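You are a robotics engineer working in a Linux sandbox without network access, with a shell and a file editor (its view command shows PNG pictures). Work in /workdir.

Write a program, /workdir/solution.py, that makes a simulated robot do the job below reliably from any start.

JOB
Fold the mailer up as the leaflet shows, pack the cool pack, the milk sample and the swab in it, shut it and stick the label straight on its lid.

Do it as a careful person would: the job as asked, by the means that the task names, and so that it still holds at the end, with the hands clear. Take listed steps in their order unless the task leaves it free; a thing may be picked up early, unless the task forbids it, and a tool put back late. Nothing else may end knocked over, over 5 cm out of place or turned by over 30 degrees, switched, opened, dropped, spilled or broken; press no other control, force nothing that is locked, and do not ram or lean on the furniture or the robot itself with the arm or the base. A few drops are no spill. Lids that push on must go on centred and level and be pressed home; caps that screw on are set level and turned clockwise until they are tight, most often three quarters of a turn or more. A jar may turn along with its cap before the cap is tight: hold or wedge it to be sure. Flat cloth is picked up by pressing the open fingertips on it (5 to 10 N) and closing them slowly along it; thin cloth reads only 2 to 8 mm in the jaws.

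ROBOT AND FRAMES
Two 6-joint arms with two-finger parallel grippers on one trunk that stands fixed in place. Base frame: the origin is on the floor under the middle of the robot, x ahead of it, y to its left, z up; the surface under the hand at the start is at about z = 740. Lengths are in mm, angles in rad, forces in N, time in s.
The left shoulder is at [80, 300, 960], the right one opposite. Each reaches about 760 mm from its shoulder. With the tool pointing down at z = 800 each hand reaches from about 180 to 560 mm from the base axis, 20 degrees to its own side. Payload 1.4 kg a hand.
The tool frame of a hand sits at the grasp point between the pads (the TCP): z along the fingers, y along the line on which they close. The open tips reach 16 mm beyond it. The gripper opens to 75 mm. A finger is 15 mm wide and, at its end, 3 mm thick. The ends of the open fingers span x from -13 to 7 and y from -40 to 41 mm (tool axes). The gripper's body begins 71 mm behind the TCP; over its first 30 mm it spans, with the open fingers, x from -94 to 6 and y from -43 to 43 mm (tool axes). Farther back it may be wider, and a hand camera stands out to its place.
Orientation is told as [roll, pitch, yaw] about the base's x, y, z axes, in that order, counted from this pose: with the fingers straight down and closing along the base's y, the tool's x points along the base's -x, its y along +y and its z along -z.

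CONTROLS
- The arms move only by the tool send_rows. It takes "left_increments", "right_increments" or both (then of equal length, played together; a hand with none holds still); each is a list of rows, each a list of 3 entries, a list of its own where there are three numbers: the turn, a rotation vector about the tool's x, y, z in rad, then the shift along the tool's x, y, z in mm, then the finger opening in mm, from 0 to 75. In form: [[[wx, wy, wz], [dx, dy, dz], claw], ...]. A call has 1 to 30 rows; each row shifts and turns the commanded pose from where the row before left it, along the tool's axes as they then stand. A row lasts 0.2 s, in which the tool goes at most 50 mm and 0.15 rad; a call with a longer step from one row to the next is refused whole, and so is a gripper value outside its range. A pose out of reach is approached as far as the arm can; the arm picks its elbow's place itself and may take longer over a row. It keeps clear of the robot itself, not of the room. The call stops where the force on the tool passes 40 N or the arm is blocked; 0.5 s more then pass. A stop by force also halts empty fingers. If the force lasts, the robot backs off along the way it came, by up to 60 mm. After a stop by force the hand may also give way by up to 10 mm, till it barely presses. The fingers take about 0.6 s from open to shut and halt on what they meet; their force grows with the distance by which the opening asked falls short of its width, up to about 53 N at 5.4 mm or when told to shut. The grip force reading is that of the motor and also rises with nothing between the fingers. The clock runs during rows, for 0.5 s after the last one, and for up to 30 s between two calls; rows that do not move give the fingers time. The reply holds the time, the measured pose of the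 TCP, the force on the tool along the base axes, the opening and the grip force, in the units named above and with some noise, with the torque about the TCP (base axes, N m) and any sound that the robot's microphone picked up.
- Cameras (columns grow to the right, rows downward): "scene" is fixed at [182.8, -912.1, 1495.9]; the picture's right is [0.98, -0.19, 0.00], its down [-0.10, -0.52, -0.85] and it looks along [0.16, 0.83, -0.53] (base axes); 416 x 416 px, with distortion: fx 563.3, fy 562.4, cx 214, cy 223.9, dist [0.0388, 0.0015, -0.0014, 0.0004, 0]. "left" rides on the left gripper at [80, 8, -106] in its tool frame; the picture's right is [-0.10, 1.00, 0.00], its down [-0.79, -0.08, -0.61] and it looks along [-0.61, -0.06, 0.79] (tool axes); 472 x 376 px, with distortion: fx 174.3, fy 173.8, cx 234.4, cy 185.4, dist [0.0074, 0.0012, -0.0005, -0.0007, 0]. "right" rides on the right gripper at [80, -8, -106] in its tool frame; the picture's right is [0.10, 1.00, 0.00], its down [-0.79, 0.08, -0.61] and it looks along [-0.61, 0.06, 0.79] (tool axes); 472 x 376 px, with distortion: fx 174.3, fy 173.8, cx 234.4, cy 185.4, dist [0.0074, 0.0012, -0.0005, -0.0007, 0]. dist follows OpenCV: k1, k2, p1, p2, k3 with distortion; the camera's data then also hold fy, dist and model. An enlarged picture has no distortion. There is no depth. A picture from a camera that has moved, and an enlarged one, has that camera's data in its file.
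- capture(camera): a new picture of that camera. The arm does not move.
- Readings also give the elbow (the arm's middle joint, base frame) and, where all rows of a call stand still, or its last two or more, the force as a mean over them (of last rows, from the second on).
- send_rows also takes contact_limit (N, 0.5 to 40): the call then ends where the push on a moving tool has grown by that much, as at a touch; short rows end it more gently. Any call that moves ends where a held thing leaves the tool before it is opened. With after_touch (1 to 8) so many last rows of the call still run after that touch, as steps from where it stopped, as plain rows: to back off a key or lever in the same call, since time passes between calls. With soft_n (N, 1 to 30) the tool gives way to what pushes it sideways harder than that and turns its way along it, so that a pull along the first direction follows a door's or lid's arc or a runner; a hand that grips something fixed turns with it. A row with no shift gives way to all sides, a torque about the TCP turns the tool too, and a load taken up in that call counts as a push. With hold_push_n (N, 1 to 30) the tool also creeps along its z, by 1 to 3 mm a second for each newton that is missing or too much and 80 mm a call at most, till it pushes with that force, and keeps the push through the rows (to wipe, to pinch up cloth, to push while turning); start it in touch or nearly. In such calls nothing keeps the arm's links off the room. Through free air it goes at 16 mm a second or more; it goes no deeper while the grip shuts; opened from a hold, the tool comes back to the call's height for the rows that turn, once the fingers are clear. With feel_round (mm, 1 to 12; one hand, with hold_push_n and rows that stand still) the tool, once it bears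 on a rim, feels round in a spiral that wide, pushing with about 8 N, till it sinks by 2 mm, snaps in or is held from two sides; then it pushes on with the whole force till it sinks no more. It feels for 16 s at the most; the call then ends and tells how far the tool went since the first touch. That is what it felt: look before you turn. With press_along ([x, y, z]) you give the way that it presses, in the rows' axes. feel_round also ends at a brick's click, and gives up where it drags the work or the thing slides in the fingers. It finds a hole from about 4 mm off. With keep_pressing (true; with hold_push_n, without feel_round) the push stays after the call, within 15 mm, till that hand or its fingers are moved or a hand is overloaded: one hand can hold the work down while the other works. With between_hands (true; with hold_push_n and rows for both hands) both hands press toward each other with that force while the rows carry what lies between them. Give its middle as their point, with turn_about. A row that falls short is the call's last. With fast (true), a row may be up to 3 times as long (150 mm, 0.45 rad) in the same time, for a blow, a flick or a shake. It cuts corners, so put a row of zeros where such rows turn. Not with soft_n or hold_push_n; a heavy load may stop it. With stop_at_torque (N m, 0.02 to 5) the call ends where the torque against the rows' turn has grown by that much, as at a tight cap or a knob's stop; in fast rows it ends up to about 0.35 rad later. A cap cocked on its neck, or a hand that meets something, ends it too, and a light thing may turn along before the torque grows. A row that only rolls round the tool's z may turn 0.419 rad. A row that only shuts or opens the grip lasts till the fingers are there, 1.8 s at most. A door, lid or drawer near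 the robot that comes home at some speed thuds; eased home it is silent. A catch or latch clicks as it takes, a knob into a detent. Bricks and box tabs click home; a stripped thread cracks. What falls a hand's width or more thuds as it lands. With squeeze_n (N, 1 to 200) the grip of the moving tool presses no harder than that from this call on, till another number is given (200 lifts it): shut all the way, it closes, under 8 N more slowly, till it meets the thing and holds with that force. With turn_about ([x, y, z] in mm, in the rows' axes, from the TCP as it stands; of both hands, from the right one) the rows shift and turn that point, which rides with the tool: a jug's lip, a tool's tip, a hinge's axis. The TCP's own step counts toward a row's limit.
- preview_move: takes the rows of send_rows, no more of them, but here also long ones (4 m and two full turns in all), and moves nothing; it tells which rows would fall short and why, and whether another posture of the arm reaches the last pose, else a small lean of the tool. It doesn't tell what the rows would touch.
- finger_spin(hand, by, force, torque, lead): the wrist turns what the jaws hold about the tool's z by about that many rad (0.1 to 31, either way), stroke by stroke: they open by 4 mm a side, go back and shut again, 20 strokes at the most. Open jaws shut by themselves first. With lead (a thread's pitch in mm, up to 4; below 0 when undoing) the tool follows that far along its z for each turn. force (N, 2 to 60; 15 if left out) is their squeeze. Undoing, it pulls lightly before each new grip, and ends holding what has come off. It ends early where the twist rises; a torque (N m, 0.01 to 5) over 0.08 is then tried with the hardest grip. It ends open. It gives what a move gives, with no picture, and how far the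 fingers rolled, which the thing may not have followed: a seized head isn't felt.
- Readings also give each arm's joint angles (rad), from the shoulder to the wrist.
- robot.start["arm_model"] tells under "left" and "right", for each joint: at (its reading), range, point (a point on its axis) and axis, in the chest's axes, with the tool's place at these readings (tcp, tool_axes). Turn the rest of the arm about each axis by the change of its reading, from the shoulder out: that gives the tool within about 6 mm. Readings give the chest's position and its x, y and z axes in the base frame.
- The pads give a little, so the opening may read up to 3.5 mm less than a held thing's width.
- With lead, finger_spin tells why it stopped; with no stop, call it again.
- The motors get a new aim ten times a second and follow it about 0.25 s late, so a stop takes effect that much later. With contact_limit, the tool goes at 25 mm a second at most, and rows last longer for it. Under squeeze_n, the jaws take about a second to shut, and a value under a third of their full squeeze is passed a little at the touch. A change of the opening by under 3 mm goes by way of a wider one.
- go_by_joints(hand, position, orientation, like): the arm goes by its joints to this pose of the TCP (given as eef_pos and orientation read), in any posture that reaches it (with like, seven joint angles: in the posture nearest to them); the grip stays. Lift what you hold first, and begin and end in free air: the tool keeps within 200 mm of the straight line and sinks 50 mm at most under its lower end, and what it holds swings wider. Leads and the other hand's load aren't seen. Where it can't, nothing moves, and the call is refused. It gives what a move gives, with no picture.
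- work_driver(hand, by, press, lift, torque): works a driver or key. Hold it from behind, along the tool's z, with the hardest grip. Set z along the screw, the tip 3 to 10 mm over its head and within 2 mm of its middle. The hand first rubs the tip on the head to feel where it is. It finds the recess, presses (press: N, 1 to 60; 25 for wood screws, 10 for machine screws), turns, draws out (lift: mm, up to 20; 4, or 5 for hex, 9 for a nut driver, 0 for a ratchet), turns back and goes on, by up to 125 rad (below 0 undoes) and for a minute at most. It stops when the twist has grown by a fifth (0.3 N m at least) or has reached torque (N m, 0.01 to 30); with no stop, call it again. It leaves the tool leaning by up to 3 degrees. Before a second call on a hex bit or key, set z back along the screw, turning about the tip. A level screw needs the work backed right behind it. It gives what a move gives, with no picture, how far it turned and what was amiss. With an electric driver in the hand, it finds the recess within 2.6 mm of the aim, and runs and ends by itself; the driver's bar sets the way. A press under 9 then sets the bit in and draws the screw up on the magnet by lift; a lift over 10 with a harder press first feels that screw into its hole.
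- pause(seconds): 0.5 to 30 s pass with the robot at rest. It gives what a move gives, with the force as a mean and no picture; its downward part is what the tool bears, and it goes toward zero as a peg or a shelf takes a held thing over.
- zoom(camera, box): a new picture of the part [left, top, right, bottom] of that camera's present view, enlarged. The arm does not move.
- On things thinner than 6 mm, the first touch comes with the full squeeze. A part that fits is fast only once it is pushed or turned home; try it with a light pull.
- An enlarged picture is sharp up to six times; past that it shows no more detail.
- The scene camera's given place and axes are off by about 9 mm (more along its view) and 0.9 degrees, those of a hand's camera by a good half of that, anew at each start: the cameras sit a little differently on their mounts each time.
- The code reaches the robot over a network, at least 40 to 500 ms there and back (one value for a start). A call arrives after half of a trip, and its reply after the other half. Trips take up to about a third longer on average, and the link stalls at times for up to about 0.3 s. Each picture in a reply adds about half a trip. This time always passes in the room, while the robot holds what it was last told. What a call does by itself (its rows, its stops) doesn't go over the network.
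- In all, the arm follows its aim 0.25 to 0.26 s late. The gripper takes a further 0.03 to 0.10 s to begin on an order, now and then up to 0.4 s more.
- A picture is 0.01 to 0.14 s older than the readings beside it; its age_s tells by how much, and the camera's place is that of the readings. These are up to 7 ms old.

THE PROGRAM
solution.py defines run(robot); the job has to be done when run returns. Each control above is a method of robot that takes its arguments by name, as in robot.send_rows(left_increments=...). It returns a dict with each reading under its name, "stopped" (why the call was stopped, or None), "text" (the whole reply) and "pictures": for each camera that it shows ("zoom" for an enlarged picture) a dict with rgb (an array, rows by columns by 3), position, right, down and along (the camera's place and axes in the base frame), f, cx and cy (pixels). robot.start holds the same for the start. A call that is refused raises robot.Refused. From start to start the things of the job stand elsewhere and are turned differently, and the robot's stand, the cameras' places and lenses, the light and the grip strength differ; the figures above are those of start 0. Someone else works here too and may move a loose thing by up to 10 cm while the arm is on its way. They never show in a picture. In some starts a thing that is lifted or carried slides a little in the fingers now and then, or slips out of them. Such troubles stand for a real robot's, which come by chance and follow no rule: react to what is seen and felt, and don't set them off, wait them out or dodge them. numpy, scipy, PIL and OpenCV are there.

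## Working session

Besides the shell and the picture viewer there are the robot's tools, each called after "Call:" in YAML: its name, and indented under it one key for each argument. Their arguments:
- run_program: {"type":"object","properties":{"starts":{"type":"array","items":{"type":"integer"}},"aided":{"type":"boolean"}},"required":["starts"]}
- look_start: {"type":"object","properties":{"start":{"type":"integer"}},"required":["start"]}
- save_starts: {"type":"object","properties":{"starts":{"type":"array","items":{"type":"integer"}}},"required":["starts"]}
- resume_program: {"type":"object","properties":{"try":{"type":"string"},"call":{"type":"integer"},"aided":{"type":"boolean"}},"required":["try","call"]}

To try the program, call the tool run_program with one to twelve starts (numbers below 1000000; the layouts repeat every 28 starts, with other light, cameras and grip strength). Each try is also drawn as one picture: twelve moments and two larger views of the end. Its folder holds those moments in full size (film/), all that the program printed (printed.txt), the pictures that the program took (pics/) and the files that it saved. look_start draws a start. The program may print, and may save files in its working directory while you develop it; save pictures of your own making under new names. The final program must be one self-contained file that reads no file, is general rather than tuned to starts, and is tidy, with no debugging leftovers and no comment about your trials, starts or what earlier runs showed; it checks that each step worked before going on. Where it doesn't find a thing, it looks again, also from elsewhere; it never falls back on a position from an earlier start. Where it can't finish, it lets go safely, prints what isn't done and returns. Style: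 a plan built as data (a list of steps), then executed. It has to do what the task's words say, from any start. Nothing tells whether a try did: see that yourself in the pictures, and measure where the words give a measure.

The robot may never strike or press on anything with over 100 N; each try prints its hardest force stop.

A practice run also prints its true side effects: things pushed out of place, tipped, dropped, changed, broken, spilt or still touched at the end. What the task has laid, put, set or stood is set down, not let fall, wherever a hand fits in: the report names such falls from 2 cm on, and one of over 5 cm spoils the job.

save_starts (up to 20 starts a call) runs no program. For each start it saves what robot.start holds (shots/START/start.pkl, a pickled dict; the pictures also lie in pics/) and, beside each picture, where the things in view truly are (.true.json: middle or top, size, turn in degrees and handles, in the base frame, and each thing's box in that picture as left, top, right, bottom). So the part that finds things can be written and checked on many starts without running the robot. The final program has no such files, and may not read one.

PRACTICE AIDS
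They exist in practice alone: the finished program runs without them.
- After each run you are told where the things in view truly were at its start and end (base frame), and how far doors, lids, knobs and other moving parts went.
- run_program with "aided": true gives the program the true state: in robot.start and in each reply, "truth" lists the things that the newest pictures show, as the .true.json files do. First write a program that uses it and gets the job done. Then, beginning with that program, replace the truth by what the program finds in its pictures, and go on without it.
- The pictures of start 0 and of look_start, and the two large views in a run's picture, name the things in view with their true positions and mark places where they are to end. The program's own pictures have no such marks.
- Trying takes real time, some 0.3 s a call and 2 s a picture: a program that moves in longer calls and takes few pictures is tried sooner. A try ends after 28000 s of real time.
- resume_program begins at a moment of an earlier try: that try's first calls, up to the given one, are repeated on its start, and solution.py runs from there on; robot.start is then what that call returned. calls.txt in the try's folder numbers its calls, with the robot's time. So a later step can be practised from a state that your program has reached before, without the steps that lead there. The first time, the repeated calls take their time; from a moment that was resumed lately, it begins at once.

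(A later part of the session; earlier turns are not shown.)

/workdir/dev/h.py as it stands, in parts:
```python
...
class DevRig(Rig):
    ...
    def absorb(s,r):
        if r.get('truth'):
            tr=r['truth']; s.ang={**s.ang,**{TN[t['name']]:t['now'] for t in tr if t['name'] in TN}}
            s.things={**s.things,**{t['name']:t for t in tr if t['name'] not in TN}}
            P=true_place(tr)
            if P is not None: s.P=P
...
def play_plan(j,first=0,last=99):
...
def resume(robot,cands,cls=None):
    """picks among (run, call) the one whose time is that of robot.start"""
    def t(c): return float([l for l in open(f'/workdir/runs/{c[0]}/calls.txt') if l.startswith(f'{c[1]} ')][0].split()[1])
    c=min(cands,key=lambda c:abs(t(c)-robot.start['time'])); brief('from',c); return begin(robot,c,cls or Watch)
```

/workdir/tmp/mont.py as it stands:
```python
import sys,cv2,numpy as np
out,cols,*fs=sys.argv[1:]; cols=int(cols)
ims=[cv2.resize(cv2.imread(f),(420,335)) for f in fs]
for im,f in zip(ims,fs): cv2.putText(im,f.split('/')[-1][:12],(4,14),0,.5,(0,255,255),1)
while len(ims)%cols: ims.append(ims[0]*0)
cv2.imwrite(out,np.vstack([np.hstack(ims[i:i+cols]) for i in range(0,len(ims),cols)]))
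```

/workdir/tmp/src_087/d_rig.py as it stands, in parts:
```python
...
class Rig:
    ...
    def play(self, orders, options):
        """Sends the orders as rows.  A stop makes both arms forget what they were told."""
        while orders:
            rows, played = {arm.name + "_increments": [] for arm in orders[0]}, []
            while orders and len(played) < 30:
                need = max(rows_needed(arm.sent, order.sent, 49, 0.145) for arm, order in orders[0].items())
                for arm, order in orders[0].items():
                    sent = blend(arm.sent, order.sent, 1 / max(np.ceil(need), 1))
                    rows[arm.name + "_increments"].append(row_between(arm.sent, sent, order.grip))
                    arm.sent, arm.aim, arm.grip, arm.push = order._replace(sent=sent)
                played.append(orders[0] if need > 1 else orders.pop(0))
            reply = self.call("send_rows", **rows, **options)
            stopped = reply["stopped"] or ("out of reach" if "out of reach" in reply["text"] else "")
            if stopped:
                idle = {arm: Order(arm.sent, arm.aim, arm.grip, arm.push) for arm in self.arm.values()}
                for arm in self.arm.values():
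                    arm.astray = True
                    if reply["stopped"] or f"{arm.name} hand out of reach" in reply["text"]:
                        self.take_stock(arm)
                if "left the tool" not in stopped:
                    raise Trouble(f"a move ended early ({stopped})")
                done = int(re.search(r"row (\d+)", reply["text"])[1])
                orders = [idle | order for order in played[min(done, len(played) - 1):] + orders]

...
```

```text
truly, at the start (base frame, mm): mailer middle [337.0, -147.0, 741.0], turned -99.0 degrees; cool pack middle [320.0, 183.0, 750.0], turned -58.0 degrees; mailer inside top [341.0, -147.0, 743.0], turned -99.0 degrees; milk sample middle [487.0, 227.0, 757.0], turned 155.0 degrees; swab middle [582.0, 41.0, 748.0], turned 88.0 degrees; label middle [552.0, -466.0, 815.0], turned -87.0 degrees; mailer front wall middle [249.0, -133.0, 741.0], turned to 0.0 degrees (shut 90.0, open 0.0); mailer left inner wall middle [366.0, 40.0, 741.0], turned to 0.0 degrees (shut 90.0, open 0.0); mailer right front ear middle [232.0, -245.0, 741.0], turned to -0.0 degrees (shut 90.0, open 0.0); mailer left wall top middle [361.0, 7.0, 741.0], turned to 0.0 degrees (shut 90.0, open 0.0); mailer right outer wall middle [318.0, -267.0, 741.0], turned to -0.0 degrees (shut 90.0, open 0.0); mailer back wall middle [426.0, -161.0, 741.0], turned to -0.0 degrees (shut 90.0, open 0.0); mailer left front ear middle [268.0, -21.0, 741.0], turned to -0.0 degrees (shut 90.0, open 0.0); mailer left outer wall middle [356.0, -27.0, 741.0], turned to -0.0 degrees (shut 90.0, open 0.0); mailer right wall top middle [313.0, -300.0, 741.0], turned to 0.0 degrees (shut 90.0, open 0.0); mailer right back ear middle [407.0, -273.0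, 741.0], turned to 0.0 degrees (shut 90.0, open 0.0)
truly, at the end (base frame, mm): mailer middle [344.0, 19.0, 741.0], turned -97.0 degrees; cool pack middle [348.0, -11.0, 753.0], turned -5.0 degrees; mailer inside top [348.0, 18.0, 743.0], turned -97.0 degrees; milk sample middle [363.0, 49.0, 760.0], turned 29.0 degrees; swab middle [351.0, -3.0, 771.0], turned 132.0 degrees; label middle [552.0, -466.0, 815.0], turned -87.0 degrees; mailer left lid wing middle [350.0, 96.0, 817.0], turned to 93.6 degrees (shut 90.0, open 0.0); mailer left wall top middle [354.0, 106.0, 803.0], turned to 88.4 degrees (shut 90.0, open 0.0); mailer left outer wall middle [355.0, 109.0, 772.0], turned to 89.5 degrees (shut 90.0, open 0.0); mailer left inner wall middle [354.0, 102.0, 773.0], turned to 90.9 degrees (shut 90.0, open 0.0); mailer right wall top middle [333.0, -69.0, 802.0], turned to 92.3 degrees (shut 90.0, open 0.0); mailer right lid wing middle [332.0, -58.0, 817.0], turned to 95.1 degrees (shut 90.0, open 0.0); mailer tuck flap middle [281.0, 26.0, 868.0], turned to 34.4 degrees (shut 90.0, open 0.0); mailer right outer wall middle [333.0, -72.0, 772.0], turned to 89.6 degrees (shut 90.0, open 0.0); mailer right inner wall middle [334.0, -65.0, 772.0], turned to 87.0 degrees (shut 90.0, open 0.0); mailer right front ear middle [299.0, -64.0, 772.0], turned to 89.5 degrees (shut 90.0, open 0.0)
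truly, parts that move: mailer front wall turns from 90 (shut) to 0 (open) degrees: 0 at the start, 0 to 150.4 on the way, 86.3 at the end; mailer left inner wall turns from 90 (shut) to 0 (open) degrees: 0 at the start, -0.1 to 100.4 on the way, 90.9 at the end; mailer right front ear turns from 90 (shut) to 0 (open) degrees: -0 at the start, -42.2 to 154.4 on the way, 89.5 at the end; mailer left wall top turns from 90 (shut) to 0 (open) degrees: 0 at the start, -0.1 to 94 on the way, 88.4 at the end; mailer right outer wall turns from 90 (shut) to 0 (open) degrees: -0 at the start, -0 to 90.5 on the way, 89.6 at the end; mailer back wall turns from 90 (shut) to 0 (open) degrees: -0 at the start, -0 to 91.3 on the way, 90.8 at the end; mailer left front ear turns from 90 (shut) to 0 (open) degrees: -0 at the start, -42.2 to 150.6 on the way, 89.5 at the end; mailer left outer wall turns from 90 (shut) to 0 (open) degrees: -0 at the start, -0 to 91.2 on the way, 89.5 at the end

start 20: the program ran to its end; ended at 1314 s after 688 calls; force stops 2, the hardest at 44 N; side effects: none; picture: runs/087_start20/film.png
truly, at the start (base frame, mm): mailer middle [322.0, -101.0, 741.0], turned -90.0 degrees; cool pack middle [577.0, 114.0, 750.0], turned -100.0 degrees; mailer inside top [326.0, -101.0, 743.0], turned -90.0 degrees; milk sample middle [313.0, 180.0, 757.0], turned 135.0 degrees; swab middle [430.0, 139.0, 748.0], turned 157.0 degrees; label middle [342.0, -446.0, 815.0], turned -122.0 degrees; mailer left wall top middle [323.0, 55.0, 741.0], turned to 0.0 degrees (shut 90.0, open 0.0); mailer left front ear middle [234.0, 13.0, 741.0], turned to -0.0 degrees (shut 90.0, open 0.0); mailer left inner wall middle [323.0, 88.0, 741.0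], turned to 0.0 degrees (shut 90.0, open 0.0); mailer left outer wall middle [323.0, 21.0, 741.0], turned to -0.0 degrees (shut 90.0, open 0.0); mailer right outer wall middle [321.0, -222.0, 741.0], turned to -0.0 degrees (shut 90.0, open 0.0); mailer front wall middle [233.0, -100.0, 741.0], turned to 0.0 degrees (shut 90.0, open 0.0); mailer right front ear middle [233.0, -214.0, 741.0], turned to -0.0 degrees (shut 90.0, open 0.0); mailer right wall top middle [321.0, -256.0, 741.0], turned to 0.0 degrees (shut 90.0, open 0.0); mailer back wall middle [412.0, -101.0, 741.0], turned to -0.0 degrees (shut 90.0, open 0.0); mailer right back ear middle [410.0, -215.0, 741.0], turned to 0.0 degrees (shut 90.0, open 0.0)
truly, at the end (base frame, mm): mailer middle [337.0, 15.0, 741.0], turned -93.0 degrees; cool pack middle [341.0, -13.0, 753.0], turned 176.0 degrees; mailer inside top [341.0, 15.0, 743.0], turned -93.0 degrees; milk sample middle [347.0, 50.0, 760.0], turned 11.0 degrees; swab middle [344.0, -2.0, 771.0], turned 134.0 degrees; label middle [342.0, -446.0, 815.0], turned -122.0 degrees; label feeder middle [374.0, -466.0, 777.0], turned -122.0 degrees; mailer left lid wing middle [338.0, 94.0, 816.0], turned to 92.8 degrees (shut 90.0, open 0.0); mailer left wall top middle [342.0, 103.0, 802.0], turned to 92.3 degrees (shut 90.0, open 0.0); mailer left outer wall middle [342.0, 106.0, 772.0], turned to 89.6 degrees (shut 90.0, open 0.0); mailer right wall top middle [332.0, -72.0, 802.0], turned to 93.5 degrees (shut 90.0, open 0.0); mailer right lid wing middle [329.0, -62.0, 816.0], turned to 94.0 degrees (shut 90.0, open 0.0); mailer left inner wall middle [342.0, 99.0, 772.0], turned to 87.0 degrees (shut 90.0, open 0.0); mailer left back ear middle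 [374.0, 101.0, 770.0], turned to 89.5 degrees (shut 90.0, open 0.0); mailer right outer wall middle [332.0, -75.0, 772.0], turned to 89.6 degrees (shut 90.0, open 0.0); mailer right inner wall middle [332.0, -68.0, 772.0], turned to 85.9 degrees (shut 90.0, open 0.0)
truly, parts that move: mailer left wall top turns from 90 (shut) to 0 (open) degrees: 0 at the start, 0 to 95.9 on the way, 92.3 at the end; mailer left front ear turns from 90 (shut) to 0 (open) degrees: -0 at the start, -52.8 to 148.2 on the way, 89.5 at the end; mailer left inner wall turns from 90 (shut) to 0 (open) degrees: 0 at the start, 0 to 96.7 on the way, 87 at the end; mailer left outer wall turns from 90 (shut) to 0 (open) degrees: -0 at the start, -0 to 90.9 on the way, 89.6 at the end; mailer right outer wall turns from 90 (shut) to 0 (open) degrees: -0 at the start, -0 to 90.5 on the way, 89.6 at the end; mailer front wall turns from 90 (shut) to 0 (open) degrees: 0 at the start, 0 to 153.2 on the way, 91.3 at the end; mailer right front ear turns from 90 (shut) to 0 (open) degrees: -0 at the start, -52.8 to 155.8 on the way, 89.5 at the end; mailer right wall top turns from 90 (shut) to 0 (open) degrees: 0 at the start, 0 to 98.2 on the way, 93.5 at the end

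start 25: the program ran to its end; ended at 1385 s after 718 calls; force stops 2, the hardest at 43 N; side effects: none; picture: runs/087_start25/film.png
truly, at the start (base frame, mm): mailer middle [430.0, 83.0, 741.0], turned -113.0 degrees; cool pack middle [614.0, 325.0, 750.0], turned 0.0 degrees; mailer inside top [434.0, 81.0, 743.0], turned -113.0 degrees; milk sample middle [425.0, 420.0, 757.0], turned -167.0 degrees; swab middle [504.0, 513.0, 748.0], turned 65.0 degrees; label middle [509.0, -223.0, 815.0], turned -116.0 degrees; black lead middle [388.0, -430.0, 743.0]; mailer left front ear middle [393.0, 222.0, 741.0], turned to -0.0 degrees (shut 90.0, open 0.0); red lead middle [388.0, -540.0, 743.0]; black plug middle [507.0, -396.0, 746.0], turned -90.0 degrees; mailer left inner wall middle [503.0, 257.0, 741.0], turned to 0.0 degrees (shut 90.0, open 0.0); mailer left wall top middle [490.0, 226.0, 741.0], turned to 0.0 degrees (shut 90.0, open 0.0); mailer left outer wall middle [477.0, 195.0, 741.0], turned to -0.0 degrees (shut 90.0, open 0.0); black plug middle [507.0, -464.0, 746.0], turned -90.0 degrees; mailer front wall middle [348.0, 117.0, 741.0], turned to 0.0 degrees (shut 90.0, open 0.0); red plug middle [507.0, -506.0, 746.0], turned -90.0 degrees
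truly, at the end (base frame, mm): mailer middle [365.0, 36.0, 741.0], turned -104.0 degrees; cool pack middle [361.0, 7.0, 753.0], turned -12.0 degrees; mailer inside top [369.0, 35.0, 743.0], turned -104.0 degrees; milk sample middle [375.0, 73.0, 760.0], turned -6.0 degrees; swab middle [369.0, 20.0, 771.0], turned -55.0 degrees; label middle [509.0, -223.0, 815.0], turned -116.0 degrees; mailer left lid wing middle [387.0, 112.0, 819.0], turned to 92.1 degrees (shut 90.0, open 0.0); mailer left wall top middle [387.0, 121.0, 802.0], turned to 90.8 degrees (shut 90.0, open 0.0); mailer left front ear middle [356.0, 129.0, 770.0], turned to 89.5 degrees (shut 90.0, open 0.0); black lead middle [388.0, -430.0, 743.0]; mailer tuck flap middle [311.0, 50.0, 870.0], turned to 38.6 degrees (shut 90.0, open 0.0); mailer left outer wall middle [388.0, 124.0, 772.0], turned to 89.5 degrees (shut 90.0, open 0.0); mailer left inner wall middle [386.0, 117.0, 772.0], turned to 88.5 degrees (shut 90.0, open 0.0); mailer left back ear middle [420.0, 112.0, 772.0], turned to 89.5 degrees (shut 90.0, open 0.0); mailer right lid wing middle [348.0, -41.0, 819.0], turned to 92.2 degrees (shut 90.0, open 0.0); mailer right wall top middle [344.0, -49.0, 802.0], turned to 93.3 degrees (shut 90.0, open 0.0)
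truly, parts that move: mailer left front ear turns from 90 (shut) to 0 (open) degrees: -0 at the start, -27.9 to 148 on the way, 89.5 at the end; mailer left inner wall turns from 90 (shut) to 0 (open) degrees: 0 at the start, -0.8 to 100.2 on the way, 88.5 at the end; mailer left wall top turns from 90 (shut) to 0 (open) degrees: 0 at the start, -0.8 to 93.5 on the way, 90.8 at the end; mailer left outer wall turns from 90 (shut) to 0 (open) degrees: -0 at the start, -0 to 90.6 on the way, 89.5 at the end; mailer front wall turns from 90 (shut) to 0 (open) degrees: 0 at the start, 0 to 146.9 on the way, 91.3 at the end; mailer right inner wall turns from 90 (shut) to 0 (open) degrees: 0 at the start, -0.8 to 100.7 on the way, 86 at the end; mailer right front ear turns from 90 (shut) to 0 (open) degrees: -0 at the start, -27.9 to 152.7 on the way, 89.5 at the end; mailer back wall turns from 90 (shut) to 0 (open) degrees: -0 at the start, -0 to 91.3 on the way, 86.6 at the end
```

```bash
cd /workdir; for d in runs/087_start*; do echo "== $d $(grep -v '^ ' $d/brief.txt | grep '^[0-9]' | tail -1 | cut -c1-50)"; grep -h "TROUBLE\|CRASH\|FIX" $d/brief.txt | sed 's/sol\.//; s/a move ended early//; s/(the readings.*//' | cut -c1-170; done
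```

```text
== runs/087_start0 18 fold the lid's left wing @ 579
  TROUBLE 5 Trouble: the left camera has seen too little of the blank @ calibrate_arms:1245 < calibrate_arms:92 < perform:2060
  TROUBLE 529 Trouble:  (stopped in row 2 (left hand): the force on the tool passed its limit at 40 N 
  TROUBLE 597 Trouble: the right hand missed the card @ pinch:1387 < fold_wing:1927 < perform:2060
  TROUBLE 607 Trouble: the right hand missed the card @ pinch:1387 < fold_wing:1927 < perform:2060
  TROUBLE 617 Trouble: the right hand missed the card @ pinch:1387 < fold_wing:1927 < perform:2060
  TROUBLE 627 Trouble: the right hand missed the card @ pinch:1387 < fold_wing:1927 < perform:2060
== runs/087_start1 14 roll the left side over its ears @ 477
  TROUBLE 506 Trouble:  (stopped in row 12 (left hand): the force on the tool passed its limit at 42 N 
  517 look  (-0.2,0.8,-0.0) drift7 lo=52 lt=53 li=54 | err tuck+6 lbe+10 lt-16 li+16 FIX
  534 look  (0.9,-1.0,0.6) drift8 lo=52 lt=53 li=54 | err lbe+4 lo-4 lt-16 li-48 FIX
  547 look  (-1.4,0.1,0.6) drift10 lo=53 lt=53 li=54 | err lt-16 li-48 FIX
  560 look  (-1.7,-0.8,0.1) drift8 lo=52 lt=53 li=54 | err lt-16 li-48 FIX
  TROUBLE 567 Trouble: the left outer stands at only 51 degrees @ check:1699 < close_side:1903 < perform:2060
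  590 look  (0.5,-0.4,0.3) drift11 lo=53 lt=53 li=54 | err lo-4 lt-15 li-48 FIX
  603 look  (-2.2,0.3,0.3) drift9 lo=52 lt=53 li=54 | err lt-15 li-48 FIX
  616 look  (-2.0,0.8,0.5) drift8 lo=52 lt=53 li=54 | err lt-15 li-48 FIX
  TROUBLE 623 Trouble: the left outer stands at only 51 degrees @ check:1699 < close_side:1903 < perform:2060
  646 look  (0.5,-0.4,0.0) drift12 lo=53 lt=53 li=54 | err lt-15 li-48 FIX
  673 look  (-1.9,0.0,0.1) drift10 lo=26 lt=53 li=54 | err lfe+7 li-18 FIX
  TROUBLE 681 Trouble: the left outer stands at only 26 degrees @ check:1699 < close_side:1903 < perform:2060
== runs/087_start10 21 shut the lid @ 820
  TROUBLE 61 Trouble: the fingertips don't stand out @ find_fingertips:1057 < sight_fingertips:1230 < calibrate_arms:1246 < calibrate_arms:92 < perform:2060
  TROUBLE 122 Trouble: the fingertips don't stand out @ find_fingertips:1057 < sight_fingertips:1230 < calibrate_arms:1246 < calibrate_arms:92 < perform:2060
  TROUBLE 183 Trouble: the fingertips don't stand out @ find_fingertips:1057 < sight_fingertips:1230 < calibrate_arms:1246 < calibrate_arms:92 < perform:2060
  586 look  (1.6,-1.1,-0.0) drift2 lo=0 lt=0 li=20 | err front-6 lt+14 li-15 FIX
  604 look  (0.7,-1.1,0.2) drift1 ro=0 rt=4 ri=16 | err front-5 rt+13 ri-12 FIX
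  772 look UNSURE (70.6,52.8,-2.0) drift88  | err tuck-6 lfe-8 lbe+8 FIX
  840 look UNSURE (52.4,-6.0,0.7) drift53 lid=60 tuck=-40 | err back-5 lid+37 tuck+125 FIX
  TROUBLE 840 Trouble: the lid stands at only 60 degrees @ check:1699 < shut_lid:2002 < perform:2060
  881 look UNSURE (34.4,0.4,2.5) drift34 lid=63 tuck=-40 | err lid+33 tuck+124 FIX
  TROUBLE 881 Trouble: the lid stands at only 63 degrees @ check:1699 < shut_lid:2002 < perform:2060
  907 look UNSURE (33.0,1.0,3.9) drift33 lid=63 tuck=-40 | err lid+34 tuck+124 FIX
  TROUBLE 907 Trouble: the lid stands at only 63 degrees @ check:1699 < shut_lid:2002 < perform:2060
  933 look UNSURE (33.2,1.3,3.5) drift33 lid=63 tuck=-39 | err lid+34 tuck+124 FIX
  TROUBLE 933 Trouble: the lid stands at only 63 degrees @ check:1699 < shut_lid:2002 < perform:2060
== runs/087_start11 21 shut the lid @ 592
  370 look  (1.0,-0.1,0.0) drift1 lo=0 lt=-0 li=17 | err front-5 lt+14 li-12 FIX
  452 look  (-3.9,3.3,-0.3) drift4 lo=90 lt=86 li=94 | err lfe-5 lbe+10 FIX
  TROUBLE 603 Trouble:  (stopped in row 30 (left hand): the force on the tool passed its limit at 48 N 
  614 look UNSURE (72.6,-43.2,-19.7) drift85 lid=51 tuck=29 | err back-9 lid+46 tuck+56 rfe-7 FIX
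  649 look  (-0.2,-0.6,-0.0) drift14 lid=52 tuck=40 | err tuck-11 lbe-5 rbe-4 FIX
  TROUBLE 649 Trouble: the lid stands at only 52 degrees @ check:1699 < shut_lid:2002 < perform:2060
  690 look  (1.0,-1.1,-0.1) drift13 lid=54 tuck=41 | err front-5 lid+4 tuck+20 lbe-6 rbe-5 FIX
  TROUBLE 690 Trouble: the lid stands at only 54 degrees @ check:1699 < shut_lid:2002 < perform:2060
  716 look  (-1.1,-1.9,-0.2) drift8 lid=55 tuck=34 | err lid+5 tuck+23 lbe-6 rbe-5 FIX
  TROUBLE 716 Trouble: the lid stands at only 55 degrees @ check:1699 < shut_lid:2002 < perform:2060
== runs/087_start12 16 pack the milk sample @ 515
  FIX
  TROUBLE 542 NoRoute: the left hand has nowhere to look from @ go_to_any:1153 < view_from:1183 < scan:1260 < scan:97 < inspect:1285 < inspect:99 < approach:1643 < carry:
  TROUBLE 563 NoRoute: the left hand has nowhere to look from @ go_to_any:1153 < view_from:1183 < scan:1260 < scan:97 < inspect:1285 < inspect:99 < approach:1643 < carry:
  TROUBLE 584 NoRoute: the left hand has nowhere to look from @ go_to_any:1153 < view_from:1183 < scan:1260 < scan:97 < inspect:1285 < inspect:99 < approach:1643 < carry:
  TROUBLE 605 NoRoute: the left hand has nowhere to look from @ go_to_any:1153 < view_from:1183 < scan:1260 < scan:97 < inspect:1285 < inspect:99 < approach:1643 < carry:
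== runs/087_start13 21 shut the lid @ 703
  TROUBLE 272 Trouble:  (stopped in row 6 (left hand): the force on the tool passed its limit at 40 N 
  505 look  (1.4,-0.3,0.2) drift1 lo=0 lt=1 li=15 | err front-6 lt+10 li-11 FIX
  TROUBLE 714 Trouble:  (stopped in row 30 (left hand): the force on the tool passed its limit at 40 N 
  725 look UNSURE (77.9,-36.1,-21.4) drift86 lid=53 tuck=-5 | err back-7 lid+43 tuck+90 lfe-7 lbe+8 ro-4 FIX
  TROUBLE 751 Trouble:  (stopped in row 30 (left hand): the force on the tool passed its limit at 43 N 
  762 look  (0.4,-0.6,0.1) drift15 lid=54 tuck=7 | err tuck+95 lbe-4 rbe-4 FIX
  782 look  (0.6,-0.8,0.0) drift11 lid=54 tuck=10 | err tuck+55 FIX
  TROUBLE 782 Trouble: the lid stands at only 54 degrees @ check:1699 < shut_lid:2002 < perform:2060
  808 look  (0.1,-0.1,-0.2) drift8 lid=54 tuck=10 | err back-5 lid+5 tuck+83 lfe-4 lbe-4 rfe-4 rbe-4 FIX
  TROUBLE 808 Trouble: the lid stands at only 54 degrees @ check:1699 < shut_lid:2002 < perform:2060
== runs/087_start15 3 fold the front wall up @ 235
  TROUBLE 242 Trouble:  (out of reach) @ play:677 < move:655 < move:67 < go:1363 < crease:1494 < fold_front:1723 < perform:2060
  TROUBLE 260 Trouble:  (out of reach) @ play:677 < move:655 < move:67 < go:1363 < crease:1494 < fold_front:1723 < perform:2060
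  TROUBLE 293 Trouble:  (out of reach) @ play:677 < move:655 < move:67 < go:1363 < crease:1494 < fold_front:1723 < perform:2060
  TROUBLE 311 Trouble:  (out of reach) @ play:677 < move:655 < move:67 < go:1363 < crease:1494 < fold_front:1723 < perform:2060
== runs/087_start16 21 shut the lid @ 593
  613 look UNSURE (64.4,-17.9,-8.1) drift67 lid=56 tuck=-5 | err back-7 lid+41 tuck+90 lfe-9 lbe+11 FIX
  TROUBLE 613 Trouble: the lid stands at only 56 degrees @ check:1699 < shut_lid:2002 < perform:2060
  654 look  (0.7,0.1,-0.4) drift13 lid=56 tuck=8 | err back-4 lid+5 tuck+106 lbe-5 rbe-5 FIX
  TROUBLE 654 Trouble: the lid stands at only 56 degrees @ check:1699 < shut_lid:2002 < perform:2060
  680 look  (0.3,-0.2,-0.1) drift8 lid=56 tuck=11 | err back-5 lid+5 tuck+103 lbe-5 rbe-5 FIX
  TROUBLE 680 Trouble: the lid stands at only 56 degrees @ check:1699 < shut_lid:2002 < perform:2060
  706 look  (-0.4,-0.1,0.0) drift8 lid=56 tuck=11 | err back-5 lid+5 tuck+103 lfe-4 lbe-5 rfe-4 rbe-5 FIX
  TROUBLE 706 Trouble: the lid stands at only 56 degrees @ check:1699 < shut_lid:2002 < perform:2060
== runs/087_start17 21 shut the lid @ 678
  TROUBLE 196 NoRoute: the right hand can't reach [ 208. -176.  826.] @ command:296 < allowed:693 < route:752 < travel:763 < travel:1139 < reach:1369 < prise:1440 < lift_
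  TROUBLE 206 NoRoute: the right hand can't reach [ 208. -177.  826.] @ command:296 < allowed:693 < route:752 < travel:763 < travel:1139 < reach:1369 < prise:1440 < lift_
  TROUBLE 367 Trouble:  (stopped in row 5 (right hand): the force on the tool passed its limit at 40 N 
  698 look UNSURE (75.3,-33.9,-19.1) drift83 lid=53 tuck=38 | err back-8 lid+44 tuck+47 lfe-8 lbe+7 lo-4 rfe-9 FIX
  TROUBLE 698 Trouble: the lid stands at only 53 degrees @ check:1699 < shut_lid:2002 < perform:2060
  TROUBLE 739 Trouble: the lid stands at only 58 degrees @ check:1699 < shut_lid:2002 < perform:2060
  TROUBLE 771 Trouble:  (stopped in row 30 (left hand): the force on the tool passed its limit at 43 N 
  782 look  (2.5,1.2,-0.1) drift22 lid=55 tuck=26 | err tuck+88 lfe-5 lbe-5 lw+5 rbe-6 FIX
  802 look  (1.5,0.5,-0.7) drift8 lid=55 tuck=33 | err tuck+38 FIX
  TROUBLE 802 Trouble: the lid stands at only 55 degrees @ check:1699 < shut_lid:2002 < perform:2060
== runs/087_start20 21 shut the lid @ 573
  390 look  (0.8,-1.2,-0.0) drift1 ro=0 rt=3 ri=14 | err front-7 rt+13 ri-10 FIX
  TROUBLE 584 Trouble:  (stopped in row 30 (left hand): the force on the tool passed its limit at 40 N 
  595 look UNSURE (73.1,-31.6,-16.2) drift80 lid=54 tuck=-5 | err back-7 lid+43 tuck+90 lfe-7 lbe+9 FIX
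  TROUBLE 621 Trouble:  (stopped in row 30 (left hand): the force on the tool passed its limit at 44 N 
  632 look  (1.2,-0.9,0.1) drift19 lid=55 tuck=7 | err tuck+93 FIX
  652 look  (0.7,-0.9,0.1) drift14 lid=55 tuck=10 | err front-4 tuck+88 FIX
  TROUBLE 652 Trouble: the lid stands at only 55 degrees @ check:1699 < shut_lid:2002 < perform:2060
  678 look  (0.5,-0.5,0.5) drift12 lid=55 tuck=12 | err back-4 lid+4 tuck+83 lbe-4 rbe-5 FIX
  TROUBLE 678 Trouble: the lid stands at only 55 degrees @ check:1699 < shut_lid:2002 < perform:2060
== runs/087_start25 21 shut the lid @ 584
  TROUBLE 595 Trouble:  (stopped in row 30 (left hand): the force on the tool passed its limit at 43 N 
  606 look UNSURE (56.7,-27.0,-16.0) drift63 lid=77 tuck=38 | err back-9 lid+20 tuck+47 lfe-9 lbe+12 FIX
  641 look  (0.3,0.6,0.2) drift9 lid=54 tuck=36 | err tuck+32 lbe-4 rbe-4 FIX
  TROUBLE 641 Trouble: the lid stands at only 54 degrees @ check:1699 < shut_lid:2002 < perform:2060
  TROUBLE 682 Trouble: the lid stands at only 59 degrees @ check:1699 < shut_lid:2002 < perform:2060
  TROUBLE 708 Trouble: the lid stands at only 61 degrees @ check:1699 < shut_lid:2002 < perform:2060
== runs/087_start7 21 shut the lid @ 545
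  334 look  (1.3,-0.2,0.2) drift1 lo=0 lt=2 li=17 | err front-6 lt+14 li-13 FIX
  352 look  (0.9,-0.3,0.2) drift0 ro=0 rt=3 ri=16 | err front-6 rt+14 ri-12 FIX
  565 look UNSURE (74.8,-39.2,-16.7) drift84 lid=60 tuck=-17 | err back-4 lid+37 tuck+102 lfe-8 lbe+7 FIX
  TROUBLE 565 Trouble: the lid stands at only 60 degrees @ check:1699 < shut_lid:2002 < perform:2060
  606 look UNSURE (23.1,-1.8,-1.1) drift23 lid=63 tuck=-15 | err lid+36 tuck+100 FIX
  TROUBLE 606 Trouble: the lid stands at only 63 degrees @ check:1699 < shut_lid:2002 < perform:2060
  632 look UNSURE (23.7,0.9,0.8) drift24 lid=63 tuck=-16 | err lid+35 tuck+101 FIX
  TROUBLE 632 Trouble: the lid stands at only 63 degrees @ check:1699 < shut_lid:2002 < perform:2060
  TROUBLE 649 Trouble:  (stopped in row 29 (left hand): the force on the tool passed its limit at 52 N 
```

```bash
cd /workdir; awk '/## 20 fold/,0' runs/087_start16/log.txt | head -42 | cut -c1-190; echo; awk '/## 21 shut/,0' runs/087_start20/log.txt | head -16 | cut -c1-190; ls runs/087_start16/film; grep "^59[0-9] \|^60[0-9] " runs/087_start16/calls.txt | cut -c1-80
```

```text
## 20 fold the tuck flap @ 577
580 back_up r[71 -9 42]e[1 -1 -2] | 
583 pinch l[87 18 205]e[3 -2 5]g2.1 | M(2,4,-4) tuck=18
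585 fold_tuck l[73 17 199]e[3 -3 5]g2.1 r[71 -9 44]e[1 -1 -0] | t1 M(1,3,-3) lid=-8 tuck=54
586 release l[44 65 243]e[2 -0 2]g24.1 | M(1,3,-3) tuck=49
587 back_off r[91 -8 46]e[0 -0 2] | M(1,3,-3) 
## 593 look (-0.7,1.1,-0.2) drift3 tuck=49 lid=-8 | err lfe-9 lbe+11 
===== 593 before 21 t=1007 cpu=97
## 21 shut the lid @ 593
596 press r[-42 -84 62]e[0 -0 1]d21 | 
599 shut_lid l[-7 -6 146]e[7 2 3]g59.4 | M(-30,9,18) lid=41
600 shut_lid r[-43 -126 84]e[-1 -1 -1] | M(-30,9,18) back=91
603 back_up r[71 -9 43]e[0 -1 -1] | M(-31,9,18) 
604 shut_lid l[-44 -8 62]e[5 0 9]d27g65.7 r[70 -9 45]e[-0 -1 0] | M(-66,9,8) front=84 lid=90 tuck=-33
606 back_off r[90 -8 45]e[-1 -0 1] | M(-66,9,8) tuck=-39
607 lift_off l[-45 -8 105]e[3 0 2]g66.3 | t1 M(-66,9,8) lid=66 tuck=-5
609 travel l[1 184 152]e[1 -1 2]g66.3 | M(-66,9,8) lid=56
## 613 look UNSURE (64.4,-17.9,-8.1) drift67 lid=56 tuck=-5 | err back-7 lid+41 tuck+90 lfe-9 lbe+11 FIX
## TROUBLE 613 sol.Trouble: the lid stands at only 56 degrees @ check:1699 < shut_lid:2002 < perform:2060
## 619 look (0.1,0.3,-0.0) drift0 | err lbe-4 rbe-4 
## 619 slide to (390.0,15.0,0.0)
622 press l[2 90 61]e[2 4 -1] | 
625 press r[-0 -88 63]e[-0 -2 1] | 
626 slide l[84 58 62]e[3 2 -0] r[60 -114 63]e[-0 -0 1] | M(71,-27,-8) 
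630 travel l[1 184 151]e[1 -1 1] | M(10,-1,-2) back=90
## 634 look (-0.5,0.3,-0.1) drift10 | err back-4 lid+5 lbe-6 rbe-5 
637 press r[-41 -85 62]e[1 -1 1]d21 | 
640 shut_lid l[-16 -7 144]e[1 1 -0]g57.8 | 
641 shut_lid r[-42 -126 85]e[-0 -1 -0] | 
644 back_up r[69 -10 43]e[-0 -2 -2] | 
645 shut_lid l[-59 -3 60]e[-8 5 6]d18g65.9 r[69 -9 45]e[0 -1 1] | t7 M(-14,0,0) lid=89 tuck=14
647 back_off r[89 -9 45]e[-0 -1 0] | t7 M(-14,-1,0) 
648 lift_off l[-50 -8 105]e[2 -0 2]g65.9 | M(-12,-1,1) lid=75 tuck=8
650 travel l[2 184 152]e[2 -1 2]g65.9 | M(-13,-0,0) lid=56
## 654 look (0.7,0.1,-0.4) drift13 lid=56 tuck=8 | err back-4 lid+5 tuck+106 lbe-5 rbe-5 FIX
## TROUBLE 654 sol.Trouble: the lid stands at only 56 degrees @ check:1699 < shut_lid:2002 < perform:2060
## 660 look (-0.7,-0.0,-0.1) drift0 | err 
662 travel r[-43 -85 79]e[-1 -1 2] | tuck=5
663 press r[-43 -85 62]e[-1 -1 1]d21 | 
666 shut_lid l[-18 -7 143]e[0 1 -1]g59.1 | 
667 shut_lid r[-42 -126 84]e[-0 -1 -1] | 
670 back_up r[67 -9 44]e[-1 -1 -1] | 

## 21 shut the lid @ 573
576 press r[-43 -84 62]e[-1 0 1]d21 | 
579 shut_lid l[-9 -4 142]e[6 4 -2]g58.3 | M(-37,9,20) lid=40
580 shut_lid r[-44 -125 84]e[-2 0 -1] | M(-38,9,20) back=91
583 back_up r[69 -8 42]e[-1 -0 -2] | M(-40,8,21) 
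 !! ['stopped in row 30 (left hand): the force on the tool passed its limit at 40 N (the readings are from after the stop); the commanded pose is now the measured one']
584 shut_lid l[-40 -9 71]e[0 0 0]g65.4 r[68 -7 44]e[0 0 0] | M(-74,11,16) lid=90 tuck=-18
## TROUBLE 584 sol.Trouble: a move ended early (stopped in row 30 (left hand): the force on the tool passed its limit at 40 N (the readings are from after the stop); the commanded pose is no
585 let_go l[-38 -10 74]e[1 -1 2]g74.7 | M(-77,10,16) 
586 lift_off l[-44 -4 137]e[-4 5 -5]g75.3 | M(-79,10,16) lid=54 tuck=-5
587 release r[77 -49 77]e[-1 -1 -3] | M(-79,10,16) 
## 595 look UNSURE (73.1,-31.6,-16.2) drift80 lid=54 tuck=-5 | err back-7 lid+43 tuck+90 lfe-7 lbe+9 FIX
## 595 slide to (370.0,15.0,0.0)
598 press l[0 86 64]e[0 -0 2] | lfe=91
601 press r[-0 -86 64]e[-0 0 2] | 
602 slide l[116 57 65]e[0 -4 3]d13 r[88 -108 61]e[5 -1 -1] | M(97,-28,-11) rw=98
00_0s.png
01_32s.png
02_80s.png
03_119s.png
04_197s.png
05_275s.png
06_434s.png
07_600s.png
08_740s.png
09_869s.png
10_1072s.png
11_1220s.png
590 1002.9 s preview_move
591 1006.7 s send_rows
592 1006.8 s zoom
593 1006.9 s zoom
594 1007.4 s preview_move
595 1009.7 s send_rows
596 1011.5 s send_rows
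597 1012.6 s preview_move
598 1017.9 s send_rows
599 1023.5 s send_rows
600 1025.9 s send_rows
601 1026.2 s preview_move
602 1030.6 s send_rows
603 1032.0 s send_rows
604 1038.9 s send_rows
605 1042.4 s pause
606 1043.6 s send_rows
607 1045.6 s send_rows
608 1045.8 s preview_move
609 1050.4 s send_rows
```

```bash
cd /workdir; awk '/## 21 shut/,0' runs/087_start25/log.txt | sed -n '2,6p;18,40p' | cut -c1-150; echo; awk '/## 21 shut/,0' runs/072_start19/log.txt | head -9 | cut -c1-150; python tmp/mont.py tmp/m.png 2 runs/087_start25/film/10* runs/087_start16/film/10*
```

```text
587 press r[-40 -84 61]e[2 -0 0]d20 | 
590 shut_lid l[-8 -7 146]e[6 1 3]g59.4 | M(-33,8,19) lid=42
591 shut_lid r[-42 -126 85]e[0 -1 0] | M(-33,7,19) back=90
594 back_up r[72 -9 44]e[1 -1 -0] | M(-34,7,19) 
 !! ['stopped in row 30 (left hand): the force on the tool passed its limit at 43 N (the readings are from after the stop); the commanded pose is now 
615 lift_off r[7 -66 87]e[1 2 -1] | M(1,2,-1) lid=67
## 621 look (-0.9,1.2,-0.1) drift2 | err lid+13 tuck+8 
623 travel r[-42 -83 78]e[0 1 1] | lid=54
624 press r[-41 -84 61]e[1 0 0]d21 | 
627 shut_lid l[-22 -6 142]e[-1 2 -2]g59.0 | 
628 shut_lid r[-41 -124 83]e[1 1 -2] | 
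631 back_up r[67 -7 46]e[1 1 0] | 
632 shut_lid l[-59 -1 56]e[-4 7 3]d15g65.0 r[66 -7 46]e[0 1 1] | M(-10,-2,-1) lid=86 tuck=36
634 back_off r[85 -7 45]e[-1 1 -0] | M(-10,-2,-1) 
635 lift_off l[-57 -8 105]e[-1 0 1]g65.6 | M(-10,-2,-0) front=86 lid=68
637 travel l[-0 185 152]e[-0 0 2]g65.6 | M(2,9,-9) lid=54
## 641 look (0.3,0.6,0.2) drift9 lid=54 tuck=36 | err tuck+32 lbe-4 rbe-4 FIX
## TROUBLE 641 sol.Trouble: the lid stands at only 54 degrees @ check:1699 < shut_lid:2002 < perform:2060
## 647 look (-1.2,1.7,0.1) drift0 | err 
## 647 slide to (370.0,15.0,0.0)
649 travel l[1 86 79]e[1 0 1] | M(1,-2,0) tuck=38
650 press l[1 87 62]e[1 1 -0] | M(1,-2,0) 
653 press r[1 -86 62]e[1 -0 0] | M(1,-2,-0) 
654 slide l[-19 68 62]e[-1 1 -0] r[18 -100 63]e[-3 0 1] | M(0,-17,12) 
## 662 look (-1.2,-0.3,-0.1) drift4 | err back-4 lbe-6 rbe-5 
665 press r[-41 -84 62]e[1 -0 1]d21 | 
668 shut_lid l[-19 -7 142]e[-1 1 -2]g58.7 | 
669 shut_lid r[-42 -125 84]e[0 0 -1] | 

## 21 shut the lid @ 661
664 back_up r[71 -7 43]e[-0 1 -1] | 
668 shut_lid l[-43 -6 53]e[6 2 0]d21g65.7 r[71 -8 44]e[-0 0 0] | lid=98 tuck=80
670 back_off r[91 -7 46]e[0 1 2] | 
## 677 look (-0.9,-0.4,-0.3) drift1 lid=98 tuck=80 | err lfe-8 lbe-10 rfe-8 
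===== 677 before 22 t=1199 cpu=77
## 22 stick the label on the lid @ 677
## 680 inspect label (-1.0,-2.1,-0.4) moved 1
683 stick_label r[41 -377 91]e[-1 1 1] | 
```

```bash
cd /workdir; cat dev/roll.py; cat > dev/lid.py <<'E'
import sys; sys.path.insert(0,'/workdir/dev')
from h import *
@guarded
def run(robot):
    j=resume(robot,[('087_start25',584),('087_start16',593),('087_start7',545),('087_start20',573),('087_start11',592)]); j.rig.absorb(robot.start); j.rig.chop=3; j.rig.only=('shut_lid',)
    sol.TRIES=1
    play_plan(j,21,22)
E
```

```text
import sys; sys.path.insert(0,'/workdir/dev')
from h import *
@guarded
def run(robot):
    j=resume(robot,[('079_start10',400),('079_start25',495),('072_start1',512),('079_start8',453),('079_start0',602)]); j.rig.chop=1; j.rig.only=['roll_strip','stand_strip']
    sol.TRIES=1; sol.ROUNDS=1
    play_plan(j,13,15)
```

```bash
cd /workdir; echo "-- 0"; awk '/## 17 pack/,0' runs/087_start0/log.txt | tail -n +10 | head -22 | cut -c1-150; echo "-- 12"; awk '/## 16 pack/,0' runs/087_start12/log.txt | head -14 | cut -c1-150; grep -n "milk" runs/087_start12/brief.txt | head; echo "-- 15"; awk '/## 2 lift/,0' runs/087_start15/log.txt | grep -A12 "## 3 fold" | cut -c1-220; echo "-- 1";  awk '/## 14 roll/,0' runs/087_start1/log.txt | head -34 | cut -c1-150; grep "lfe=" runs/087_start*/brief.txt | grep -v "err.*lfe=" | sed 's/runs.087_//; s/brief.txt.*drift//' | cut -c1-60
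```

```text
-- 0
## 579 look (-0.2,1.1,0.1) drift2 | err lfe-9 lbe+9 lo-4 
===== 579 before 18 t=919 cpu=104
## 18 fold the lid's left wing @ 579
## 579 slide to (370.0,30.0,0.0)
581 travel l[19 80 81]e[19 -6 3]d19 | t6 M(-5,-9,-6) lw=-4 lid=-6
582 press l[7 85 62]e[7 -1 -0] | M(-6,-9,-6) lw=-9 lid=-16
584 travel r[14 -85 82]e[14 1 4]d14 | M(-5,-9,-5) rw=-3
585 press r[-0 -91 59]e[-0 -5 -3] | M(-5,-9,-5) 
586 slide l[-24 72 61]e[0 -3 -1] r[17 -97 59]e[1 -4 -3] | M(-3,-22,15) 
590 travel l[0 185 150]e[0 0 -0] | M(0,-15,5) lw=-2 lid=-12
## 594 look (-1.3,0.6,-0.2) drift16 | err lid+17 tuck+5 lfe-9 lbe+9 
597 pinch r[74 -47 160]e[-1 0 1] | M(-2,5,1) 
## TROUBLE 597 sol.Trouble: the right hand missed the card @ pinch:1387 < fold_wing:1927 < perform:2060
598 release r[78 -83 205]e[0 -0 -0] | M(-2,4,1) 
## 604 look (0.7,-0.5,-0.5) drift5 | err lid+17 tuck+5 lfe-10 lbe+9 
607 pinch r[72 -47 161]e[-1 -0 2] | M(-5,7,2) 
## TROUBLE 607 sol.Trouble: the right hand missed the card @ pinch:1387 < fold_wing:1927 < perform:2060
608 release r[76 -83 205]e[-0 -0 0] | M(-5,7,2) 
## 614 look (0.7,-0.0,-0.5) drift8 | err lid+16 tuck+5 lfe-10 lbe+9 
617 pinch r[73 -48 160]e[-1 -1 0] | M(-3,4,1) 
## TROUBLE 617 sol.Trouble: the right hand missed the card @ pinch:1387 < fold_wing:1927 < perform:2060
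618 release r[77 -82 205]e[-0 -0 1] | M(-4,3,1) 
-- 12
## 16 pack the milk sample @ 515
## 518 inspect milk sample (-0.7,13.1,-82.0) moved 15
## FIX
523 carry l[160 230 17]e[-0 0 0]g34.5 | 
524 carry l[159 230 40]e[-1 0 -2]g34.5 | 
525 carry l[160 230 41]e[-1 0 -1]g54.6 | 
526 carry l[160 230 84]e[-1 1 -1]g54.6 | 
## TROUBLE 542 sol.NoRoute: the left hand has nowhere to look from @ go_to_any:1153 < view_from:1183 < scan:1260 < scan:97 < inspect:1285 < inspect:99
## 548 look (0.7,0.4,0.3) drift1 | err tuck+10 lfe-6 lbe+10 lo-4 ro-6 rt+8 
## TROUBLE 563 sol.NoRoute: the left hand has nowhere to look from @ go_to_any:1153 < view_from:1183 < scan:1260 < scan:97 < inspect:1285 < inspect:99
## 569 look (0.4,0.8,0.2) drift1 | err tuck+10 lfe-6 lbe+10 lo-5 ro-6 rt+9 
## TROUBLE 584 sol.NoRoute: the left hand has nowhere to look from @ go_to_any:1153 < view_from:1183 < scan:1260 < scan:97 < inspect:1285 < inspect:99
## 590 look (0.2,1.0,0.2) drift1 | err tuck+10 lfe-6 lbe+10 lo-5 ro-6 rt+9 
## TROUBLE 605 sol.NoRoute: the left hand has nowhere to look from @ go_to_any:1153 < view_from:1183 < scan:1260 < scan:97 < inspect:1285 < inspect:99
5:edge 205.0 leaflet (680.0,30.0,0.0) cool(-2.4,0.4,-176.0) milk(5.5,-3.0,-48.0) swab(2.9,-2.1,-3.0)
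7:  148 inspect milk sample (0.6,-2.0,-48.0) moved 5
8:  159 carried milk sample (540.0,300.0,0.0) err (-0.9,2.9,48.0) tilt 0
47:16 pack the milk sample @ 515
48:  518 inspect milk sample (-0.7,13.1,-82.0) moved 15
58:END cpu85 floor=0 front=86 back=84 lid=0 tuck=-0 lfe=90 lbe=90 lw=0 lo=90 lt=90 li=90 rfe=90 rbe=90 rw=0 ro=90 rt=86 ri=94 cool(2.9,-26.9,180.0) milk(162.5,227.9,110.0) swab(113.2,301.6,-177.0) labe(97.4,-375.1,-2.0)
-- 15
## 3 fold the front wall up @ 235
238 press l[33 42 1]e[-2 4 0]d20 | 
239 fold_front l[29 43 0]e[-6 5 -0]d31 | 
 !! ['right hand out of reach, approached as far as the arm can: row 11 (row 11: the arm would meet the other arm; short by 4.0 mm and 0.0 rad)']
242 crease r[-61 -54 39]e[0 0 0]g43.6 | front=62
## TROUBLE 242 sol.Trouble: a move ended early (out of reach) @ play:677 < move:655 < move:67 < go:1363 < crease:1494 < fold_front:1723 < perform:2060
243 let_go r[-59 -53 40]e[2 1 1]g60.2 | front=56
 !! ['right hand out of reach, approached as far as the arm can: row 2 (row 2: the arm would meet the other arm; short by 9.0 mm and 0.0 rad)']
244 lift_off r[-58 -51 46]e[0 0 0]g59.8 | front=59
245 release l[33 57 57]e[-2 2 -1] | M(25,4,4) front=31
## 253 look (1.1,-0.9,-0.2) drift25 front=31 | err 
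256 press l[32 42 1]e[-3 4 1]d22 | 
257 fold_front l[29 42 1]e[-6 4 0]d32 | 
-- 1
## 14 roll the left side over its ears @ 477
## 480 inspect swab (3.3,0.3,0.4) moved 2
484 carry l[114 240 3]e[1 -3 0]g18.7 | 
485 carry l[113 240 27]e[0 -3 -1]g18.7 | 
488 carry l[177 209 14]e[-0 -4 3]g18.7 | 
489 carry l[174 211 4]e[-3 -4 1]g18.7 | 
490 carry l[178 211 5]e[0 -4 1]g27.4 | 
491 carry l[176 212 84]e[-1 -3 -1]g27.4 | 
## 491 carried swab (560.0,220.0,0.0) err (-6.6,-3.7,0.6) tilt 0
494 pinch r[-61 -33 38]e[-0 2 -0]g2.2 | t3 M(2,-3,-1) 
495 close_side r[-63 -33 37]e[-2 2 -1]d18g2.2 | t2 M(2,-3,-2) 
498 stand_strip l[-9 148 81]e[-1 0 -1] | t1 M(2,-3,-2) front=87 lo=40 lt=10 li=34
499 stand_strip l[-6 95 55]e[2 -6 10]g16.4 | M(3,-6,-3) lfe=106 lo=91 lt=1 lbe=102 li=19
500 stand_strip l[-8 102 66]e[0 5 -8]d13g16.0 | t3 M(2,1,-2) front=89 lfe=91 lt=3 lbe=91
501 stand_strip l[3 98 61]e[11 7 0]d18g24.0 | M(4,-3,-4) front=87 lfe=126 lt=11 lbe=109
502 roll_strip l[4 87 57]e[12 -0 9]d37g18.5 | M(4,-4,-5) lfe=134 lt=84 lbe=116 li=11
 !! ['stopped in row 5 (left hand): the force on the tool passed its limit at 50 N (the readings are from after the stop); the commanded pose is now t
504 roll_strip l[17 74 58]e[0 0 0]g31.1 | M(8,-6,-6) lfe=101 lo=88 lt=75 lbe=97 li=30
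505 lock_strip l[4 81 33]e[12 -6 7]d14g21.6 | M(6,-4,-5) lfe=90 lo=90 lt=94 lbe=90 li=66
 !! ['stopped in row 12 (left hand): the force on the tool passed its limit at 42 N (the readings are from after the stop); the commanded pose is now 
506 lock_strip l[9 81 32]e[0 0 0]g16.1 | M(9,-6,-5) lfe=93 lt=73 lbe=92 li=97
## TROUBLE 506 sol.Trouble: a move ended early (stopped in row 12 (left hand): the force on the tool passed its limit at 42 N (the readings are from a
507 let_go l[11 83 34]e[2 2 2]g32.5 | M(9,-5,-5) lfe=89 lo=88 lt=71 lbe=89 li=87
508 lift_off l[2 84 93]e[-7 3 -9]g32.5 | t1 M(6,-1,-4) lo=53 lt=53 li=54
509 release r[-64 -61 85]e[-2 1 -1]g18.7 | M(6,-1,-4) 
## 517 look (-0.2,0.8,-0.0) drift7 lo=52 lt=53 li=54 | err tuck+6 lbe+10 lt-16 li+16 FIX
520 pinch r[-61 -34 37]e[-0 1 -1]g2.4 | M(2,-1,-1) 
521 close_side r[-63 -35 36]e[-2 -0 -2]d16g2.5 | M(1,-2,-1) 
524 stand_strip l[7 95 66]e[15 -6 21]d25g14.9 | M(5,-7,-4) lo=48 lt=81 li=36
525 stand_strip l[-9 93 75]e[-1 -4 2]g15.5 | M(5,-1,-4) lo=51 lt=59 li=53
526 stand_strip l[-10 80 73]e[-2 -11 13]d20g23.4 | M(5,-1,-4) lfe=96 lo=61 lbe=101 li=59
527 roll_strip l[-12 68 65]e[-4 -20 16]d40g16.8 | M(5,-2,-4) lfe=116 lo=71 lbe=119
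529 roll_strip l[47 49 49]e[55 -38 38]d84g8.5 | M(5,-2,-4) lo=76 back=88 lt=37 lbe=122 li=78
530 lock_strip l[-9 86 75]e[-1 -0 -1]g21.9 | M(-6,7,1) lfe=88 lo=52 lt=53 lbe=85 li=55
start0/0 front=90 lfe=-26 rfe=-26 | err  
start0/1 lfe=88 front=78 | err  
start0/brief.txt:END cpu110 floor=0 front=84 back=84 lid=-12
start1/0 front=89 lfe=-20 rfe=-20 | err  
start1/1 lfe=88 front=76 | err  
start1/brief.txt:END cpu80 floor=0 front=87 back=84 lid=-1 t
start10/1 front=89 lfe=-22 rfe=-22 | err  
start10/1 lfe=89 front=76 | err  
start10/brief.txt:END cpu136 floor=0 front=85 back=85 lid=63
start11/1 front=88 lfe=-17 rfe=-17 | err  
start11/1 lfe=87 front=74 | err  
start11/brief.txt:END cpu113 floor=0 front=91 back=91 lid=55
start12/1 front=90 lfe=-25 rfe=-25 | err  
start12/1 lfe=86 front=78 | err  
start12/brief.txt:END cpu85 floor=0 front=86 back=84 lid=0 t
start13/0 front=89 lfe=-22 rfe=-22 | err  
start13/1 lfe=89 front=78 | err  
start13/brief.txt:END cpu122 floor=0 front=91 back=91 lid=54
start15/brief.txt:END cpu45 floor=0 front=32 back=0 lid=-0 t
start16/1 front=88 lfe=-18 rfe=-18 | err  
start16/1 lfe=88 front=74 | err  
start16/brief.txt:END cpu112 floor=0 front=91 back=91 lid=56
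start17/1 front=89 lfe=-21 rfe=-21 | err  
start17/1 lfe=89 front=76 | err  
start17/brief.txt:END cpu118 floor=0 front=86 back=91 lid=55
start20/0 front=90 lfe=-27 rfe=-27 | err  
start20/2 lfe=87 front=79 | err  
start20/brief.txt:END cpu102 floor=0 front=91 back=91 lid=55
start25/2 front=87 lfe=-13 rfe=-13 | err  
start25/1 lfe=87 front=73 | err  
start25/brief.txt:END cpu114 floor=0 front=91 back=87 lid=57
start7/0 front=89 lfe=-21 rfe=-21 | err  
start7/1 lfe=88 front=76 | err  
start7/brief.txt:END cpu100 floor=0 front=85 back=85 lid=63 
```

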